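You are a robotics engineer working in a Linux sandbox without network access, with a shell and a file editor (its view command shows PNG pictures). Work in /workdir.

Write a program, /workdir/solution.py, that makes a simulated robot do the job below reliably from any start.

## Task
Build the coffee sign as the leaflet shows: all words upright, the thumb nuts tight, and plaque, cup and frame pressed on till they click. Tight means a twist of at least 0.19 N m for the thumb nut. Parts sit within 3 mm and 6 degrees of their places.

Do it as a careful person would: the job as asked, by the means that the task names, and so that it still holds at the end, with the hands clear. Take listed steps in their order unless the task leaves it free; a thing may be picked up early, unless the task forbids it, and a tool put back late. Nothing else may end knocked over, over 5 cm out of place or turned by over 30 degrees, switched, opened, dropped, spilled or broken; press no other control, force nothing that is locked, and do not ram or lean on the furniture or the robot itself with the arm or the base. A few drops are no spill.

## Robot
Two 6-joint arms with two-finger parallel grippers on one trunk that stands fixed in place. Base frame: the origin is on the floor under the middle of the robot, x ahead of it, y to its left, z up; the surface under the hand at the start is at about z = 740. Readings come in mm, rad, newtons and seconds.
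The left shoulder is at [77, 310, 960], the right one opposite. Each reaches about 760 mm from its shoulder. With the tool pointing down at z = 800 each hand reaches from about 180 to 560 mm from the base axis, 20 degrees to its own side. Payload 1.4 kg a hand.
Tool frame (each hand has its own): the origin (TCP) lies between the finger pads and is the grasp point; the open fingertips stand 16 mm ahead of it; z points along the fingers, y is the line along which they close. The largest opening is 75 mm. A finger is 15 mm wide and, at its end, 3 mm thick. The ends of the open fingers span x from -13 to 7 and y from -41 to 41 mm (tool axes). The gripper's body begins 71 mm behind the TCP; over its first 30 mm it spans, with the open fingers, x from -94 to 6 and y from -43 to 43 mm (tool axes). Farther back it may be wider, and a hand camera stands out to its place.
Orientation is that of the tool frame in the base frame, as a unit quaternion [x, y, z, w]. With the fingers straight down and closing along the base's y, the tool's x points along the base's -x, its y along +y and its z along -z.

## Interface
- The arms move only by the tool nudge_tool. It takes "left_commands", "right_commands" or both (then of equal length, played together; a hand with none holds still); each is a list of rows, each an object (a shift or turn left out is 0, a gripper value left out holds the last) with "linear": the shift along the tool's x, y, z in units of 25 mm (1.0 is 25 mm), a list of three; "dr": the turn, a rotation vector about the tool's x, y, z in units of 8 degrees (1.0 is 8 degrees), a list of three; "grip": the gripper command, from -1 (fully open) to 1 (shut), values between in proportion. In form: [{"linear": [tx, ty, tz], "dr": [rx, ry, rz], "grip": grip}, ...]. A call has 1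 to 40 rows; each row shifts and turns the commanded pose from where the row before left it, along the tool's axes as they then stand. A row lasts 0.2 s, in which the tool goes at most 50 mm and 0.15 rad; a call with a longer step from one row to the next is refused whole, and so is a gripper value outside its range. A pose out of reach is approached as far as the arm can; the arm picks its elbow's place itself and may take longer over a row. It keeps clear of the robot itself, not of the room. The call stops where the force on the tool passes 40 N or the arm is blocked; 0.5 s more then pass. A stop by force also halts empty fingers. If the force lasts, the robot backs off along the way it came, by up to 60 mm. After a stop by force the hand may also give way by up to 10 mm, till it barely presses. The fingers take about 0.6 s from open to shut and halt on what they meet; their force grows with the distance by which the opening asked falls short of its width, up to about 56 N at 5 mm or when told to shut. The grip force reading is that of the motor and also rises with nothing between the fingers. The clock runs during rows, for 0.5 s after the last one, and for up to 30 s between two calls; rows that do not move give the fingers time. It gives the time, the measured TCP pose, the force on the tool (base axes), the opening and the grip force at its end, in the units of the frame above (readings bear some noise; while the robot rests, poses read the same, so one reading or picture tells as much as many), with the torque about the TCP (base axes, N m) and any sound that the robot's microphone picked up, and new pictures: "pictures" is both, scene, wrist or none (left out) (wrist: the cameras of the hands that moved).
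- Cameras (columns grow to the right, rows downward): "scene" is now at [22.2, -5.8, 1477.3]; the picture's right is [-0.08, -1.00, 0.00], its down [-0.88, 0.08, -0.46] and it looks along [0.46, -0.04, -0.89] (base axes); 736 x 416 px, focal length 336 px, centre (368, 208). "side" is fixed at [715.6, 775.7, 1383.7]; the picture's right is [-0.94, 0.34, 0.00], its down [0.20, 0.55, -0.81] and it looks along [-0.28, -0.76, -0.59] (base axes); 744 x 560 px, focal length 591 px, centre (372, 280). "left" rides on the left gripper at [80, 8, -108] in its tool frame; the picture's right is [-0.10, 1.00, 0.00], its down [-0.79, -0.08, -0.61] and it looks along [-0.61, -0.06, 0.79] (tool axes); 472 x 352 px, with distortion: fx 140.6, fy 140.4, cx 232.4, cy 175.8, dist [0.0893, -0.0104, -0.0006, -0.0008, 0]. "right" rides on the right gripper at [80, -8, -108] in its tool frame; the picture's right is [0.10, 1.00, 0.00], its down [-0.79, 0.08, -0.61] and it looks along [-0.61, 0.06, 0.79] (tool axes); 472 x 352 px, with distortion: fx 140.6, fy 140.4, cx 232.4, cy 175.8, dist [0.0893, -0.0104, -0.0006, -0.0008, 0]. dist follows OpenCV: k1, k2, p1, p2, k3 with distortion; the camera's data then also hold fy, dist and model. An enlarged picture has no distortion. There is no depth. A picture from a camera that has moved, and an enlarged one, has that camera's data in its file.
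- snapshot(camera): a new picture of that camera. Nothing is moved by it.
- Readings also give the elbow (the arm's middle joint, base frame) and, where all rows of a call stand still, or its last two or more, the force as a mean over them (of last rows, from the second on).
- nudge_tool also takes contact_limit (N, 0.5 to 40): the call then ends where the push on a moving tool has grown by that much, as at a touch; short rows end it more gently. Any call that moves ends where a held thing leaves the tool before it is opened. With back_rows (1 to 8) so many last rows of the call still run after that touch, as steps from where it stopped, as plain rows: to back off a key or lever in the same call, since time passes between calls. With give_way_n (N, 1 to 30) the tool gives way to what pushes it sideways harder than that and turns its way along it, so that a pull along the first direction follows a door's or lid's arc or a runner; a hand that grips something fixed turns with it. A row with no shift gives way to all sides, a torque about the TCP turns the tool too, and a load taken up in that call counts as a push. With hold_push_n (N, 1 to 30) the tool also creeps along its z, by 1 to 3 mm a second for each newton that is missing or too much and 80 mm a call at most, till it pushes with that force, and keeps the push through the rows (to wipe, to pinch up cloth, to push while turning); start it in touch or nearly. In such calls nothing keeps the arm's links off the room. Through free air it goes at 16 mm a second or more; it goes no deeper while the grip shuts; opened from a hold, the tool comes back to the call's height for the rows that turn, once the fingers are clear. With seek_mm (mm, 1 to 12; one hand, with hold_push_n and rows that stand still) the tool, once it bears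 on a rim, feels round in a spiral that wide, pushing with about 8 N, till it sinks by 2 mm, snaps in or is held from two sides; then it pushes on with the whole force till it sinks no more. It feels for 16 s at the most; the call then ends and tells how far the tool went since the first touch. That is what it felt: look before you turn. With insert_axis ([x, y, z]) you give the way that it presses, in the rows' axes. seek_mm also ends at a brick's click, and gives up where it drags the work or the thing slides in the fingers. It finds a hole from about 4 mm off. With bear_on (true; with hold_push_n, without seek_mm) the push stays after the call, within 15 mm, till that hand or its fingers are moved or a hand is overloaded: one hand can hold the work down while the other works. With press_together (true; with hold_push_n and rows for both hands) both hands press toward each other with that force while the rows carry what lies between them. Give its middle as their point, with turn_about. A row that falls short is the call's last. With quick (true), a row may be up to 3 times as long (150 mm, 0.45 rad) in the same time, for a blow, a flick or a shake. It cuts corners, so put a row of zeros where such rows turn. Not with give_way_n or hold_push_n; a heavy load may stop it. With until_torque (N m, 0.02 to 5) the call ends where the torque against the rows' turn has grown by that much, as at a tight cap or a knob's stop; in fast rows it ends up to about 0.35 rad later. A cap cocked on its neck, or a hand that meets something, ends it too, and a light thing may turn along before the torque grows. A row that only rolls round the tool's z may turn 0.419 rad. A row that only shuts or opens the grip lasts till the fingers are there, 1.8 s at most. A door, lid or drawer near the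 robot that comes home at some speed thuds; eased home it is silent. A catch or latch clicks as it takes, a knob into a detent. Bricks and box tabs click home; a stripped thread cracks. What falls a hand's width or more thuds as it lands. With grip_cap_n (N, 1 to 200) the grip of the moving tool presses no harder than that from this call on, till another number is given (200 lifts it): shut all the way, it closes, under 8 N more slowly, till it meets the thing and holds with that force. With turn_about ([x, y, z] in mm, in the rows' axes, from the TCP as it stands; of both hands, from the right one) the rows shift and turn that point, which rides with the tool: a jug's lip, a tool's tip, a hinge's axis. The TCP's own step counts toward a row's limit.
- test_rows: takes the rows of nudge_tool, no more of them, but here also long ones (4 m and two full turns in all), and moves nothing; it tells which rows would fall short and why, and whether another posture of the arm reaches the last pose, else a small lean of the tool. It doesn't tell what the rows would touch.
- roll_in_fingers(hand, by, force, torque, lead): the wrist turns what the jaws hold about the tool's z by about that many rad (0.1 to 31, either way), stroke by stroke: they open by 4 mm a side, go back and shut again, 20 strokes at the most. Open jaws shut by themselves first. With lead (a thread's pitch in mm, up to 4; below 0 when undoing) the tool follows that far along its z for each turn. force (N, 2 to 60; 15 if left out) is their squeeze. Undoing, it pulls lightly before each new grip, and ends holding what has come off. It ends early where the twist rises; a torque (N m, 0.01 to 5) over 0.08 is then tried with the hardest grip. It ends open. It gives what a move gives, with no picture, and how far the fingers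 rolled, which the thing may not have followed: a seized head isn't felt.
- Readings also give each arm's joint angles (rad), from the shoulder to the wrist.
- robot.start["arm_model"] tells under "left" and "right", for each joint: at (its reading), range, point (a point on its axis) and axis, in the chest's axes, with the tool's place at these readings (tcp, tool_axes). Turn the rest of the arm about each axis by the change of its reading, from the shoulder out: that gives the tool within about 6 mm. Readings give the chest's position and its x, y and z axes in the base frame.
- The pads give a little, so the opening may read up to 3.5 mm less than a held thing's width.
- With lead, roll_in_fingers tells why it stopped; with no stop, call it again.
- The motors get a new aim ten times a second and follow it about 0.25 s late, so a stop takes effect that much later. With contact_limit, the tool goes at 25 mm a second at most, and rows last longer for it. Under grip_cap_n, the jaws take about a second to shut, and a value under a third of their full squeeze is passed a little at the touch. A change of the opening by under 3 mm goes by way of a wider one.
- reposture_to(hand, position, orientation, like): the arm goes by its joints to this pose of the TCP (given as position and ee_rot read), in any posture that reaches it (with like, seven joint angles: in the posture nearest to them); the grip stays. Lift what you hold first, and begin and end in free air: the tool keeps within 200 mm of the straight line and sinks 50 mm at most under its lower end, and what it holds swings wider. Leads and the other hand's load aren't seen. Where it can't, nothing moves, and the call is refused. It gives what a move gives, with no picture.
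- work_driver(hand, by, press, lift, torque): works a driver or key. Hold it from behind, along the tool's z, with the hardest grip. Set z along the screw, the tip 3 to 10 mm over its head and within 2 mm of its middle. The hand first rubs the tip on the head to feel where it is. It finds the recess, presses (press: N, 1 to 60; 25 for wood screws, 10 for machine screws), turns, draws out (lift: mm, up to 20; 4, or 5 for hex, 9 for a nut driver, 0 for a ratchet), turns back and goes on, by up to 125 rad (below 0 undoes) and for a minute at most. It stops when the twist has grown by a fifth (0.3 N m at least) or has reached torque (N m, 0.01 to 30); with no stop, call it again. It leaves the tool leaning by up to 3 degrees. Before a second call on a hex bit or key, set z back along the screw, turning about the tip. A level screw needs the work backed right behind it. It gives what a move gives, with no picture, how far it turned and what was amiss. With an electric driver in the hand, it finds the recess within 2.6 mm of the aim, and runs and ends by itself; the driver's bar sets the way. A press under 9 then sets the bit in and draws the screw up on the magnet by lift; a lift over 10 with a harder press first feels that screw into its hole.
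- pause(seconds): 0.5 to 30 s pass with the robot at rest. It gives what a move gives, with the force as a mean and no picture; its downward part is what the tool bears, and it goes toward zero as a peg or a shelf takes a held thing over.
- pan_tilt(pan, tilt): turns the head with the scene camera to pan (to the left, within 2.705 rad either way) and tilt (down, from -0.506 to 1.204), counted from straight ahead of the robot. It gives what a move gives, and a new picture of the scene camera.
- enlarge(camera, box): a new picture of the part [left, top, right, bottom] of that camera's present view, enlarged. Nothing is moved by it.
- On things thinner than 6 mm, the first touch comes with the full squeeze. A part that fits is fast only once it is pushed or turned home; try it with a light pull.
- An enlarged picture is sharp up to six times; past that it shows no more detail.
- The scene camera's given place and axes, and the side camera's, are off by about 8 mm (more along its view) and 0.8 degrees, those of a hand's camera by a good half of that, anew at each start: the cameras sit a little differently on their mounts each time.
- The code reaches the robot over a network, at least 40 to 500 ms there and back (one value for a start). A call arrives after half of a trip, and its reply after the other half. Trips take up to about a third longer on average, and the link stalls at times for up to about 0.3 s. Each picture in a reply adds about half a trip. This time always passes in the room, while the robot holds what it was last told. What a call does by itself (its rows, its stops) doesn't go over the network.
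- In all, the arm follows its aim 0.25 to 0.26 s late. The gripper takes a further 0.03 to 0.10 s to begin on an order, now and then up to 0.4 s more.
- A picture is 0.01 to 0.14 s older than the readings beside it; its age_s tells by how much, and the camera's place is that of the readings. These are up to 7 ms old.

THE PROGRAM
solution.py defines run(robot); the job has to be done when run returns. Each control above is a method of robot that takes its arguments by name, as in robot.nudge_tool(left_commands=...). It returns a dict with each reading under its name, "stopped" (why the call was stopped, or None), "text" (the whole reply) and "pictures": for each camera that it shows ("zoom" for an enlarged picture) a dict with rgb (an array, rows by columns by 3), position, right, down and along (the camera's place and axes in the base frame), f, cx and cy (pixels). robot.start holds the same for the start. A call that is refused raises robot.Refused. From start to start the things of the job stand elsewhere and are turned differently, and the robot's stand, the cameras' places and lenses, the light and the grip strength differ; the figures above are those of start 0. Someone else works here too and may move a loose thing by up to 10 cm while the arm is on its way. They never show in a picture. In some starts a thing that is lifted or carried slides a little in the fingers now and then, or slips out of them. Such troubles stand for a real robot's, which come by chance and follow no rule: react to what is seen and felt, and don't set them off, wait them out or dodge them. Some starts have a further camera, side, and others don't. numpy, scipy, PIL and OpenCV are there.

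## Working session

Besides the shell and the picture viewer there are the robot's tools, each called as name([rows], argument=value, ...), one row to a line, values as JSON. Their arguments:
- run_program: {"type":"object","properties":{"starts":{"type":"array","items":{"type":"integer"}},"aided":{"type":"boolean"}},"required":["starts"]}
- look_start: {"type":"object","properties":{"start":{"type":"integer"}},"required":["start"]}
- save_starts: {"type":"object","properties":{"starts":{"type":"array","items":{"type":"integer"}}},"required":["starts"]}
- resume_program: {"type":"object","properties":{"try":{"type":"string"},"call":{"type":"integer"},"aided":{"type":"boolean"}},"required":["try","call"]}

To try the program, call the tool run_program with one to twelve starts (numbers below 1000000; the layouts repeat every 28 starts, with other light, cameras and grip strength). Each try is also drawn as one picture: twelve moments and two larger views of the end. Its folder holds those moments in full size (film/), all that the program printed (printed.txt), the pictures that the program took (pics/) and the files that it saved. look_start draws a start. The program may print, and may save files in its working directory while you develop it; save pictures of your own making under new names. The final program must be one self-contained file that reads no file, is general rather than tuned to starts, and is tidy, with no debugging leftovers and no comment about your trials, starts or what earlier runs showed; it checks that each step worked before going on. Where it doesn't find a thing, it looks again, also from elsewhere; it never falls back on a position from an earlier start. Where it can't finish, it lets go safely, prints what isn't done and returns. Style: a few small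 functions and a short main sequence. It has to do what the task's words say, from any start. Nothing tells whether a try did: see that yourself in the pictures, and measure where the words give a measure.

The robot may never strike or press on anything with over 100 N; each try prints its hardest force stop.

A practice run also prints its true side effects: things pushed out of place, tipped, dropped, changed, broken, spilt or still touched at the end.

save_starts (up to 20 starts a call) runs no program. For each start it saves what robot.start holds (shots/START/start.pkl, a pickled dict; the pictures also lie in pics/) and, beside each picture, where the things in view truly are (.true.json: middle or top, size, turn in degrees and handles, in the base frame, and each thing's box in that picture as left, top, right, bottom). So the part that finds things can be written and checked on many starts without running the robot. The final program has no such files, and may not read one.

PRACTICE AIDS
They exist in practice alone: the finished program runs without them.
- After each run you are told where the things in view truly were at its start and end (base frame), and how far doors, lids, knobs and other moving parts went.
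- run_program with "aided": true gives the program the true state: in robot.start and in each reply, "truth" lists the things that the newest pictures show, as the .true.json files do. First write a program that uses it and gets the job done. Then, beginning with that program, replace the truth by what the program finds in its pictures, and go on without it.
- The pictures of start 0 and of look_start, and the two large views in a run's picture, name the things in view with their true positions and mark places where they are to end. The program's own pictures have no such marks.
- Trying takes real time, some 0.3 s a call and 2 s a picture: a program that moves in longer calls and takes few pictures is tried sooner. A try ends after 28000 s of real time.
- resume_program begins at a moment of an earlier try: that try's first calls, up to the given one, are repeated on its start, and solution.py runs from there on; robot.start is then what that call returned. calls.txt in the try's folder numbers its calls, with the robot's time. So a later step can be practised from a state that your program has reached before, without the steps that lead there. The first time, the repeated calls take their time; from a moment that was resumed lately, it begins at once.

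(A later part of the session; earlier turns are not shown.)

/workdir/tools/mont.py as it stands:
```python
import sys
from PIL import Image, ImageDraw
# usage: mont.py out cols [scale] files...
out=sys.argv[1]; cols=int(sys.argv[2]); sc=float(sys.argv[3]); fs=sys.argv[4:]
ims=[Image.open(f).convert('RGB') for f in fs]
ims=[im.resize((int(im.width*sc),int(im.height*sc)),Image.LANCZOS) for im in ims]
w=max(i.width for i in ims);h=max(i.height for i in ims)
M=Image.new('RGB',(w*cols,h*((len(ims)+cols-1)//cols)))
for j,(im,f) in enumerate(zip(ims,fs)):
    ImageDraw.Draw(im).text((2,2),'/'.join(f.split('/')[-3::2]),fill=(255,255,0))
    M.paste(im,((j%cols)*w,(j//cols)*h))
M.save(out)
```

View /workdir/pics/a.png

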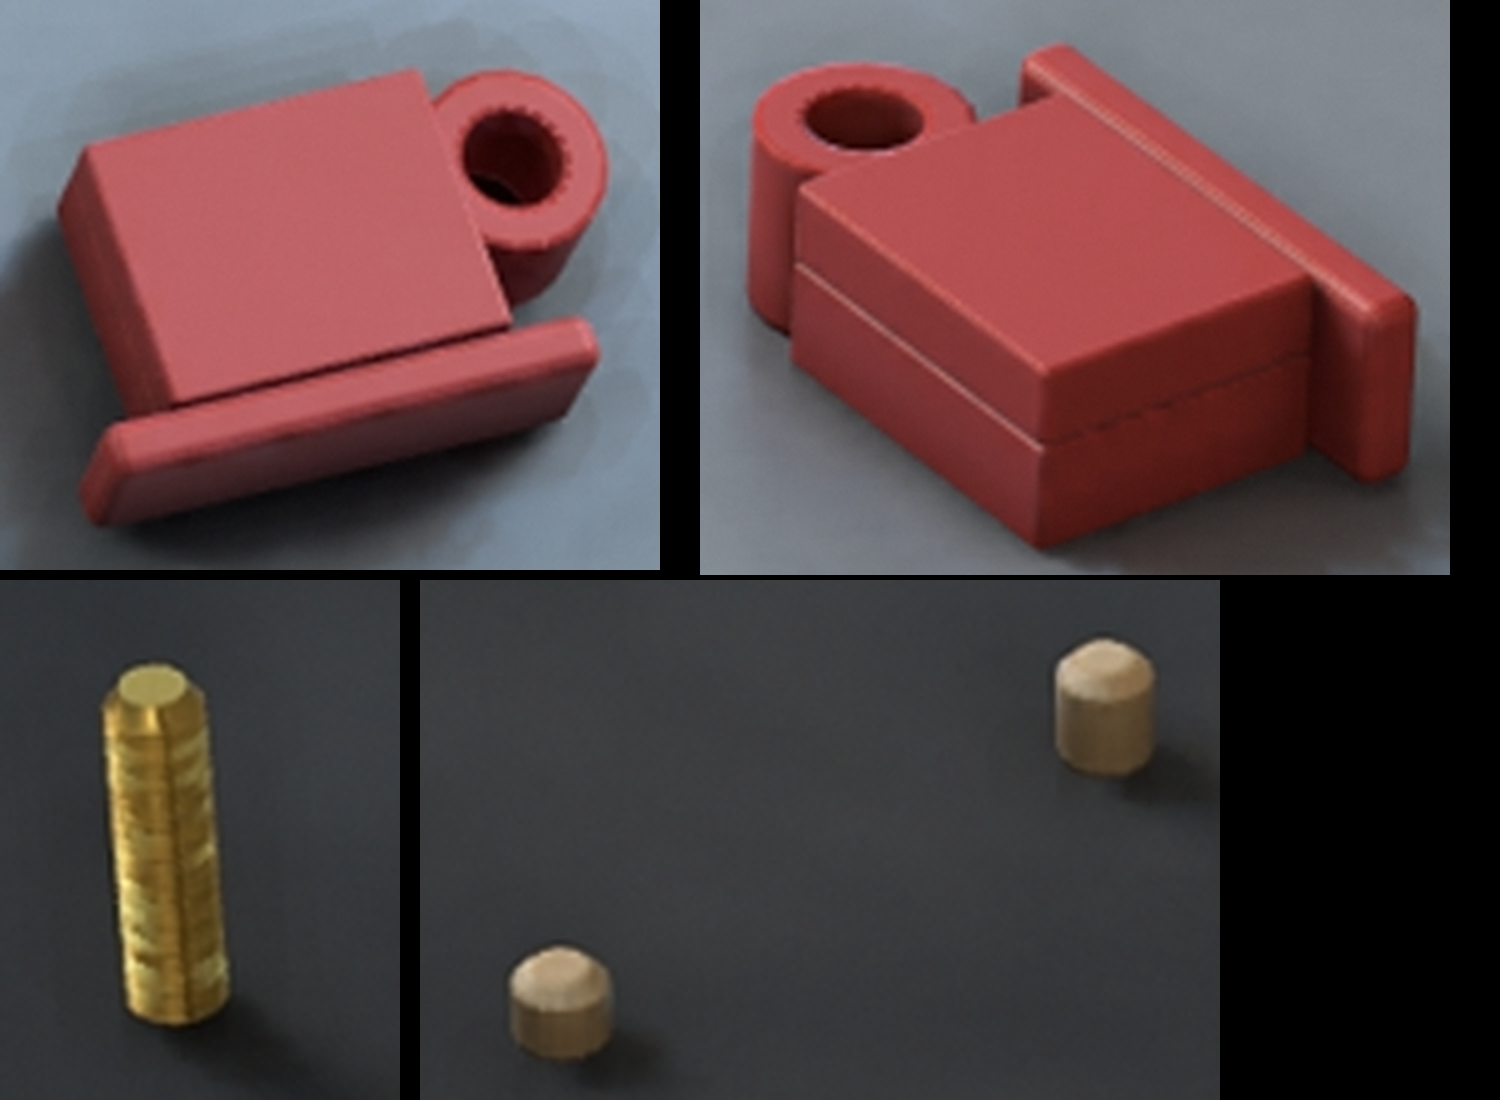

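```bash
cd /workdir; mkdir -p src; cat > exp/fk.py <<'E'
import pickle,numpy as np
from scipy.spatial.transform import Rotation as Rot
np.set_printoptions(precision=4,suppress=True,linewidth=200)
def chain(m,q):
    T=np.eye(4);out=[]
    for i in range(7):
        a=np.array(m['axis'][i]);p=np.array(m['point'][i])
        out.append((T[:3,:3]@p+T[:3,3],T[:3,:3]@a))
        if i==2: continue
        S=np.eye(4);S[:3,:3]=Rot.from_rotvec(a/np.linalg.norm(a)*(q[i]-m['at'][i])).as_matrix();S[:3,3]=p-S[:3,:3]@p
        T=T@S
    M=np.eye(4);M[:3,:3]=np.array(m['tool_axes']).T;M[:3,3]=m['tcp']
    return out,T@M
if __name__=='__main__':
  for i in (0,5):
    s=pickle.load(open(f'shots/{i}/start.pkl','rb'))
    for h in ('left','right'):
        o,T=chain(s['arm_model'][h],[0,0,0,np.pi/2,np.pi/2,np.pi/2,0])
        print(i,h)
        for p,a in o: print(p,a)
        print(T)
  s=pickle.load(open(f'shots/0/start.pkl','rb'))
  for r in pickle.load(open('runs/004_start0/log.pkl','rb')):
    if 'right_position' in r:
        print(chain(s['arm_model']['right'],r['right_joint angles'])[1][:3,3]+r['chest position']-np.array(r['right_position']))
E
python3 exp/fk.py
cat > solution.py <<'E'
import numpy as np, pickle
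from scipy.spatial.transform import Rotation as Rot
def run(robot):
    LOG=[robot.start]
    for h,s in (('left',1),('right',-1)):
        q=(Rot.from_euler('z',s*70,degrees=True)*Rot.from_quat([0,1,0,0])).as_quat()
        r=robot.reposture_to(hand=h,position=[135,s*505,990],orientation=q.tolist())
    r=robot.pan_tilt(pan=0,tilt=1.03); LOG.append(r)
    p=r['pictures']['scene']
    def proj(X):
        d=np.array(X)-p['position']
        return np.c_[p['cx']+p['f']*d@p['right']/(d@p['along']),p['cy']+p['f']*d@p['down']/(d@p['along'])]
    f=p['f']
    # tiles in normalised coordinates
    for u in (-0.5,0.03,0.56):
        for v in (-0.13,0.17):
            box=[p['cx']+f*(u-.3),p['cy']+f*(v-.17),p['cx']+f*(u+.3),p['cy']+f*(v+.17)]
            LOG.append(robot.enlarge(camera='scene',box=[int(round(b)) for b in box]))
    pickle.dump(LOG,open('log.pkl','wb'))
E
```

```text
0 left
[ 60.  300.  -40.9] [ 0.  0. -1.]
[ 80.0141 299.9293   0.    ] [-0.0001  1.      0.    ]
[ 80.0141 299.9293   0.    ] [0. 0. 0.]
[ 80.0312 299.9835 264.0482] [-0.0001  1.      0.    ]
[325.0406 299.9643 323.9818] [-0.0001  1.      0.    ]
[364.4648 299.9797 249.9951] [ 0.9999 -0.      0.0001]
[325.0426 299.9872 214.6796] [-0.  0.  1.]
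[[ -1.      -0.0001   0.     280.9921]
 [ -0.0001   1.      -0.     299.9601]
 [ -0.0001  -0.      -1.      83.6935]
 [  0.       0.       0.       1.    ]]
0 right
[  60.  -300.   -40.9] [0. 0. 1.]
[  79.9812 -299.9645    0.    ] [-0.  1.  0.]
[  79.9812 -299.9645    0.    ] [0. 0. 0.]
[  80.0059 -299.9565  263.974 ] [-0.  1. -0.]
[ 324.9671 -299.9228  324.0614] [-0.  1. -0.]
[ 364.4216 -299.9894  250.0705] [-1.     -0.     -0.0002]
[ 324.9922 -299.9664  214.7573] [ 0.0002 -0.0001 -1.    ]
[[  -1.       -0.0001    0.0002  281.0421]
 [  -0.0001    1.0001   -0.0001 -300.0376]
 [  -0.0002   -0.0001   -1.       83.7697]
 [   0.        0.        0.        1.    ]]
5 left
[ 60.  300.  -40.9] [ 0.  0. -1.]
[ 80.0572 299.9751   0.    ] [-0.  1.  0.]
[ 80.0572 299.9751   0.    ] [0. 0. 0.]
[ 79.9829 299.9308 264.0092] [-0.  1. -0.]
[324.9711 299.9772 323.9596] [-0.  1. -0.]
[364.5033 300.0468 249.9804] [ 1.      0.     -0.0001]
[324.9523 299.9904 214.659 ] [0.0001 0.0001 1.    ]
[[ -1.      -0.      -0.0001 280.9743]
 [  0.       1.      -0.0001 300.0305]
 [  0.0001  -0.      -1.      83.6812]
 [  0.       0.       0.       1.    ]]
5 right
[  60.  -300.   -40.9] [0. 0. 1.]
[  79.9721 -299.9321    0.    ] [-0.0001  1.      0.    ]
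[  79.9721 -299.9321    0.    ] [0. 0. 0.]
[  79.9944 -299.958   263.9645] [-0.0001  1.     -0.    ]
[ 324.9452 -299.9624  323.9928] [-0.0001  1.      0.    ]
[ 364.5001 -300.0192  250.0128] [-1.     -0.0001 -0.0001]
[ 325.0125 -299.97    214.6908] [ 0.0001 -0.     -1.    ]
[[  -1.       -0.0002    0.0001  281.0019]
 [  -0.0002    1.       -0.     -299.9677]
 [  -0.       -0.0001   -1.       83.7271]
 [   0.        0.        0.        1.    ]]
[-0.0357  0.2124 -0.0537]
[ 0.0888 -0.3977 -0.083 ]
[ 0.3023 -0.0322  0.4103]
[ 0.1275 -0.2365  0.2785]
[ 0.4773 -0.2847  0.8954]
[-0.5178  0.0698 -0.3637]
```

run_program(starts=[0,1,5,10,12,20], aided=true)

```text
start 0: the program ran to its end; ended at 7 s after 9 calls; force stops 0; side effects: none; picture: runs/005_start0/film.png
truly, at the start (base frame, mm): sign board middle [504.0, -41.0, 758.0], turned -84.0 degrees; letter tag middle [472.0, 178.0, 745.0], turned 100.0 degrees; letter tag middle [477.0, 365.0, 745.0], turned -151.0 degrees; letter tag middle [508.0, 260.0, 745.0], turned -89.0 degrees; long frame rail middle [471.0, -235.0, 747.0], turned 2.0 degrees; short frame rail middle [437.0, -382.0, 747.0], turned -93.0 degrees; long frame rail middle [476.0, -451.0, 747.0], turned -177.0 degrees; short frame rail middle [589.0, -343.0, 747.0], turned -90.0 degrees; word plaque middle [314.0, 98.0, 747.0], turned 99.0 degrees; cup ornament middle [301.0, -159.0, 747.0], turned -76.0 degrees; thumb nut middle [373.0, 140.0, 747.0], turned -177.0 degrees; thumb nut middle [394.0, 359.0, 747.0], turned 174.0 degrees; thumb nut middle [714.0, 333.0, 747.0], turned -5.0 degrees
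truly, at the end (base frame, mm): sign board middle [504.0, -41.0, 758.0], turned -84.0 degrees; letter tag middle [472.0, 178.0, 745.0], turned 100.0 degrees; letter tag middle [477.0, 365.0, 745.0], turned -151.0 degrees; letter tag middle [508.0, 260.0, 745.0], turned -89.0 degrees; long frame rail middle [471.0, -235.0, 747.0], turned 2.0 degrees; short frame rail middle [437.0, -382.0, 747.0], turned -93.0 degrees; long frame rail middle [476.0, -451.0, 747.0], turned -177.0 degrees; short frame rail middle [589.0, -343.0, 747.0], turned -90.0 degrees; word plaque middle [314.0, 98.0, 747.0], turned 99.0 degrees; cup ornament middle [301.0, -159.0, 747.0], turned -76.0 degrees; thumb nut middle [373.0, 140.0, 747.0], turned -177.0 degrees; thumb nut middle [394.0, 359.0, 747.0], turned 174.0 degrees; thumb nut middle [714.0, 333.0, 747.0], turned -5.0 degrees; partition wall middle [381.0, -543.0, 783.0], turned -90.0 degrees; end wall middle [436.0, -543.0, 787.0], turned -90.0 degrees; porch railing middle [381.0, -657.0, 767.0], turned -90.0 degrees

start 1: the program ran to its end; ended at 8 s after 9 calls; force stops 0; side effects: none; picture: runs/005_start1/film.png
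truly, at the start (base frame, mm): sign board middle [479.0, -144.0, 758.0], turned 97.0 degrees; letter tag middle [371.0, 227.0, 745.0], turned 50.0 degrees; letter tag middle [660.0, 227.0, 745.0], turned 99.0 degrees; letter tag middle [497.0, 78.0, 745.0], turned -92.0 degrees; long frame rail middle [459.0, -329.0, 747.0], turned 4.0 degrees; short frame rail middle [477.0, -477.0, 747.0], turned -83.0 degrees; long frame rail middle [469.0, -388.0, 747.0], turned 0.0 degrees; short frame rail middle [393.0, -434.0, 747.0], turned 89.0 degrees; word plaque middle [321.0, -125.0, 747.0], turned -90.0 degrees; cup ornament middle [286.0, -382.0, 747.0], turned -94.0 degrees; thumb nut middle [604.0, 107.0, 747.0], turned 112.0 degrees; thumb nut middle [267.0, -70.0, 747.0], turned -60.0 degrees; thumb nut middle [367.0, 89.0, 747.0], turned -81.0 degrees; partition wall middle [381.0, -643.0, 783.0], turned -90.0 degrees
truly, at the end (base frame, mm): sign board middle [479.0, -144.0, 758.0], turned 97.0 degrees; letter tag middle [371.0, 227.0, 745.0], turned 50.0 degrees; letter tag middle [660.0, 227.0, 745.0], turned 99.0 degrees; letter tag middle [497.0, 78.0, 745.0], turned -92.0 degrees; long frame rail middle [459.0, -329.0, 747.0], turned 4.0 degrees; short frame rail middle [477.0, -477.0, 747.0], turned -83.0 degrees; long frame rail middle [469.0, -388.0, 747.0], turned 0.0 degrees; short frame rail middle [393.0, -434.0, 747.0], turned 89.0 degrees; word plaque middle [321.0, -125.0, 747.0], turned -90.0 degrees; cup ornament middle [286.0, -382.0, 747.0], turned -94.0 degrees; thumb nut middle [604.0, 107.0, 747.0], turned 112.0 degrees; thumb nut middle [267.0, -70.0, 747.0], turned -60.0 degrees; thumb nut middle [367.0, 89.0, 747.0], turned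 -81.0 degrees; partition wall middle [381.0, -643.0, 783.0], turned -90.0 degrees; end wall middle [436.0, -643.0, 787.0], turned -90.0 degrees; porch railing middle [381.0, -757.0, 767.0], turned -90.0 degrees

start 5: the program ran to its end; ended at 9 s after 9 calls; force stops 0; side effects: none; picture: runs/005_start5/film.png
truly, at the start (base frame, mm): sign board middle [543.0, -41.0, 758.0], turned -87.0 degrees; letter tag middle [582.0, 160.0, 745.0], turned -102.0 degrees; letter tag middle [582.0, 366.0, 745.0], turned 20.0 degrees; letter tag middle [580.0, 260.0, 745.0], turned -87.0 degrees; long frame rail middle [489.0, -233.0, 747.0], turned 3.0 degrees; short frame rail middle [494.0, -318.0, 747.0], turned -81.0 degrees; long frame rail middle [525.0, -272.0, 747.0], turned 0.0 degrees; short frame rail middle [665.0, -394.0, 747.0], turned 52.0 degrees; word plaque middle [354.0, 84.0, 747.0], turned 45.0 degrees; cup ornament middle [446.0, -389.0, 747.0], turned -101.0 degrees; thumb nut middle [393.0, 215.0, 747.0], turned 43.0 degrees; thumb nut middle [464.0, 290.0, 747.0], turned 166.0 degrees; thumb nut middle [444.0, 227.0, 747.0], turned -140.0 degrees; partition wall middle [431.0, -543.0, 783.0], turned -90.0 degrees; end wall middle [486.0, -543.0, 787.0], turned -90.0 degrees
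truly, at the end (base frame, mm): sign board middle [543.0, -41.0, 758.0], turned -87.0 degrees; letter tag middle [582.0, 160.0, 745.0], turned -102.0 degrees; letter tag middle [582.0, 366.0, 745.0], turned 20.0 degrees; letter tag middle [580.0, 260.0, 745.0], turned -87.0 degrees; long frame rail middle [489.0, -233.0, 747.0], turned 3.0 degrees; short frame rail middle [494.0, -318.0, 747.0], turned -81.0 degrees; long frame rail middle [525.0, -272.0, 747.0], turned 0.0 degrees; short frame rail middle [665.0, -394.0, 747.0], turned 52.0 degrees; word plaque middle [354.0, 84.0, 747.0], turned 45.0 degrees; cup ornament middle [446.0, -389.0, 747.0], turned -101.0 degrees; thumb nut middle [393.0, 215.0, 747.0], turned 43.0 degrees; thumb nut middle [464.0, 290.0, 747.0], turned 166.0 degrees; thumb nut middle [444.0, 227.0, 747.0], turned -140.0 degrees; partition wall middle [431.0, -543.0, 783.0], turned -90.0 degrees; porch railing middle [431.0, -657.0, 767.0], turned -90.0 degrees; end wall middle [486.0, -543.0, 787.0], turned -90.0 degrees

start 10: the program ran to its end; ended at 8 s after 9 calls; force stops 0; side effects: none; picture: runs/005_start10/film.png
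truly, at the start (base frame, mm): sign board middle [557.0, 72.0, 758.0], turned -93.0 degrees; letter tag middle [554.0, 267.0, 745.0], turned -95.0 degrees; letter tag middle [704.0, 435.0, 745.0], turned 156.0 degrees; letter tag middle [550.0, 357.0, 745.0], turned -106.0 degrees; long frame rail middle [535.0, -114.0, 747.0], turned 8.0 degrees; short frame rail middle [334.0, -52.0, 747.0], turned -17.0 degrees; long frame rail middle [503.0, -189.0, 747.0], turned 5.0 degrees; short frame rail middle [535.0, -340.0, 747.0], turned 99.0 degrees; word plaque middle [410.0, 264.0, 747.0], turned 178.0 degrees; cup ornament middle [470.0, -243.0, 747.0], turned -179.0 degrees; thumb nut middle [341.0, 488.0, 747.0], turned -24.0 degrees; thumb nut middle [366.0, 94.0, 747.0], turned -68.0 degrees; thumb nut middle [417.0, 335.0, 747.0], turned 23.0 degrees; partition wall middle [431.0, -443.0, 783.0], turned -90.0 degrees; end wall middle [486.0, -443.0, 787.0], turned -90.0 degrees; porch railing middle [431.0, -557.0, 767.0], turned -90.0 degrees
truly, at the end (base frame, mm): sign board middle [557.0, 72.0, 758.0], turned -93.0 degrees; letter tag middle [554.0, 267.0, 745.0], turned -95.0 degrees; letter tag middle [704.0, 435.0, 745.0], turned 156.0 degrees; letter tag middle [550.0, 357.0, 745.0], turned -106.0 degrees; long frame rail middle [535.0, -114.0, 747.0], turned 8.0 degrees; short frame rail middle [334.0, -52.0, 747.0], turned -17.0 degrees; long frame rail middle [503.0, -189.0, 747.0], turned 5.0 degrees; short frame rail middle [535.0, -340.0, 747.0], turned 99.0 degrees; word plaque middle [410.0, 264.0, 747.0], turned 178.0 degrees; cup ornament middle [470.0, -243.0, 747.0], turned -179.0 degrees; thumb nut middle [341.0, 488.0, 747.0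], turned -24.0 degrees; thumb nut middle [366.0, 94.0, 747.0], turned -68.0 degrees; thumb nut middle [417.0, 335.0, 747.0], turned 23.0 degrees; partition wall middle [431.0, -443.0, 783.0], turned -90.0 degrees; porch railing middle [431.0, -557.0, 767.0], turned -90.0 degrees; model bed middle [381.0, -675.0, 758.0], turned -95.0 degrees

start 12: the program ran to its end; ended at 5 s after 9 calls; force stops 0; side effects: none; picture: runs/005_start12/film.png
truly, at the start (base frame, mm): sign board middle [528.0, -33.0, 758.0], turned -78.0 degrees; letter tag middle [558.0, 188.0, 745.0], turned -68.0 degrees; letter tag middle [601.0, 348.0, 745.0], turned -179.0 degrees; letter tag middle [417.0, 323.0, 745.0], turned 19.0 degrees; long frame rail middle [588.0, -403.0, 747.0], turned -177.0 degrees; short frame rail middle [419.0, -295.0, 747.0], turned -83.0 degrees; long frame rail middle [479.0, -245.0, 747.0], turned 0.0 degrees; short frame rail middle [623.0, -325.0, 747.0], turned -104.0 degrees; word plaque middle [349.0, 74.0, 747.0], turned 107.0 degrees; cup ornament middle [323.0, 174.0, 747.0], turned 167.0 degrees; thumb nut middle [407.0, 233.0, 747.0], turned 177.0 degrees; thumb nut middle [478.0, 442.0, 747.0], turned 43.0 degrees; thumb nut middle [416.0, 178.0, 747.0], turned 18.0 degrees
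truly, at the end (base frame, mm): sign board middle [528.0, -33.0, 758.0], turned -78.0 degrees; letter tag middle [558.0, 188.0, 745.0], turned -68.0 degrees; letter tag middle [601.0, 348.0, 745.0], turned -179.0 degrees; letter tag middle [417.0, 323.0, 745.0], turned 19.0 degrees; long frame rail middle [588.0, -403.0, 747.0], turned -177.0 degrees; short frame rail middle [419.0, -295.0, 747.0], turned -83.0 degrees; long frame rail middle [479.0, -245.0, 747.0], turned 0.0 degrees; short frame rail middle [623.0, -325.0, 747.0], turned -104.0 degrees; word plaque middle [349.0, 74.0, 747.0], turned 107.0 degrees; cup ornament middle [323.0, 174.0, 747.0], turned 167.0 degrees; thumb nut middle [407.0, 233.0, 747.0], turned 177.0 degrees; thumb nut middle [478.0, 442.0, 747.0], turned 43.0 degrees; thumb nut middle [416.0, 178.0, 747.0], turned 18.0 degrees; partition wall middle [431.0, -493.0, 783.0], turned -90.0 degrees; porch railing middle [431.0, -607.0, 767.0], turned -90.0 degrees; model bed middle [381.0, -725.0, 758.0], turned -95.0 degrees

start 20: the program ran to its end; ended at 9 s after 9 calls; force stops 0; side effects: none; picture: runs/005_start20/film.png
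truly, at the start (base frame, mm): sign board middle [514.0, -141.0, 758.0], turned -83.0 degrees; letter tag middle [494.0, 79.0, 745.0], turned -77.0 degrees; letter tag middle [595.0, 220.0, 745.0], turned 59.0 degrees; letter tag middle [316.0, 159.0, 745.0], turned -173.0 degrees; long frame rail middle [483.0, -345.0, 747.0], turned -176.0 degrees; short frame rail middle [433.0, -443.0, 747.0], turned -95.0 degrees; long frame rail middle [457.0, -541.0, 747.0], turned -1.0 degrees; short frame rail middle [470.0, -508.0, 747.0], turned -91.0 degrees; word plaque middle [312.0, -214.0, 747.0], turned 114.0 degrees; cup ornament middle [475.0, -394.0, 747.0], turned 8.0 degrees; thumb nut middle [392.0, 97.0, 747.0], turned -58.0 degrees; thumb nut middle [357.0, 39.0, 747.0], turned 139.0 degrees; thumb nut middle [427.0, 166.0, 747.0], turned -93.0 degrees; partition wall middle [381.0, -643.0, 783.0], turned -90.0 degrees; end wall middle [436.0, -643.0, 787.0], turned -90.0 degrees; porch railing middle [381.0, -757.0, 767.0], turned -90.0 degrees
truly, at the end (base frame, mm): sign board middle [514.0, -141.0, 758.0], turned -83.0 degrees; letter tag middle [494.0, 79.0, 745.0], turned -77.0 degrees; letter tag middle [595.0, 220.0, 745.0], turned 59.0 degrees; letter tag middle [316.0, 159.0, 745.0], turned -173.0 degrees; long frame rail middle [483.0, -345.0, 747.0], turned -176.0 degrees; short frame rail middle [433.0, -443.0, 747.0], turned -95.0 degrees; long frame rail middle [457.0, -541.0, 747.0], turned -1.0 degrees; short frame rail middle [470.0, -508.0, 747.0], turned -91.0 degrees; word plaque middle [312.0, -214.0, 747.0], turned 114.0 degrees; cup ornament middle [475.0, -394.0, 747.0], turned 8.0 degrees; thumb nut middle [392.0, 97.0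, 747.0], turned -58.0 degrees; thumb nut middle [357.0, 39.0, 747.0], turned 139.0 degrees; thumb nut middle [427.0, 166.0, 747.0], turned -93.0 degrees; partition wall middle [381.0, -643.0, 783.0], turned -90.0 degrees; end wall middle [436.0, -643.0, 787.0], turned -90.0 degrees; porch railing middle [381.0, -757.0, 767.0], turned -90.0 degrees
```

```bash
cd /workdir; ls runs; df -h /workdir; du -sh runs/*; python3 tools/mont.py pics/a.png 2 1 $(ls -d runs/* | tail -6 | while read d; do ls $d/pics/*_scene.png | tail -1; done); d=$(ls -d runs/* | tail -1); python3 tools/mont.py pics/b.png 2 1 $d/pics/*zoom.png
```

```text
003_start0
004_start0
005_start0
005_start1
005_start10
005_start12
005_start20
005_start5
Filesystem      Size  Used Avail Use% Mounted on
/dev/vda        252G  1.7G   80G   2% /
14M	runs/003_start0
24M	runs/004_start0
18M	runs/005_start0
18M	runs/005_start1
18M	runs/005_start10
18M	runs/005_start12
18M	runs/005_start20
18M	runs/005_start5
```

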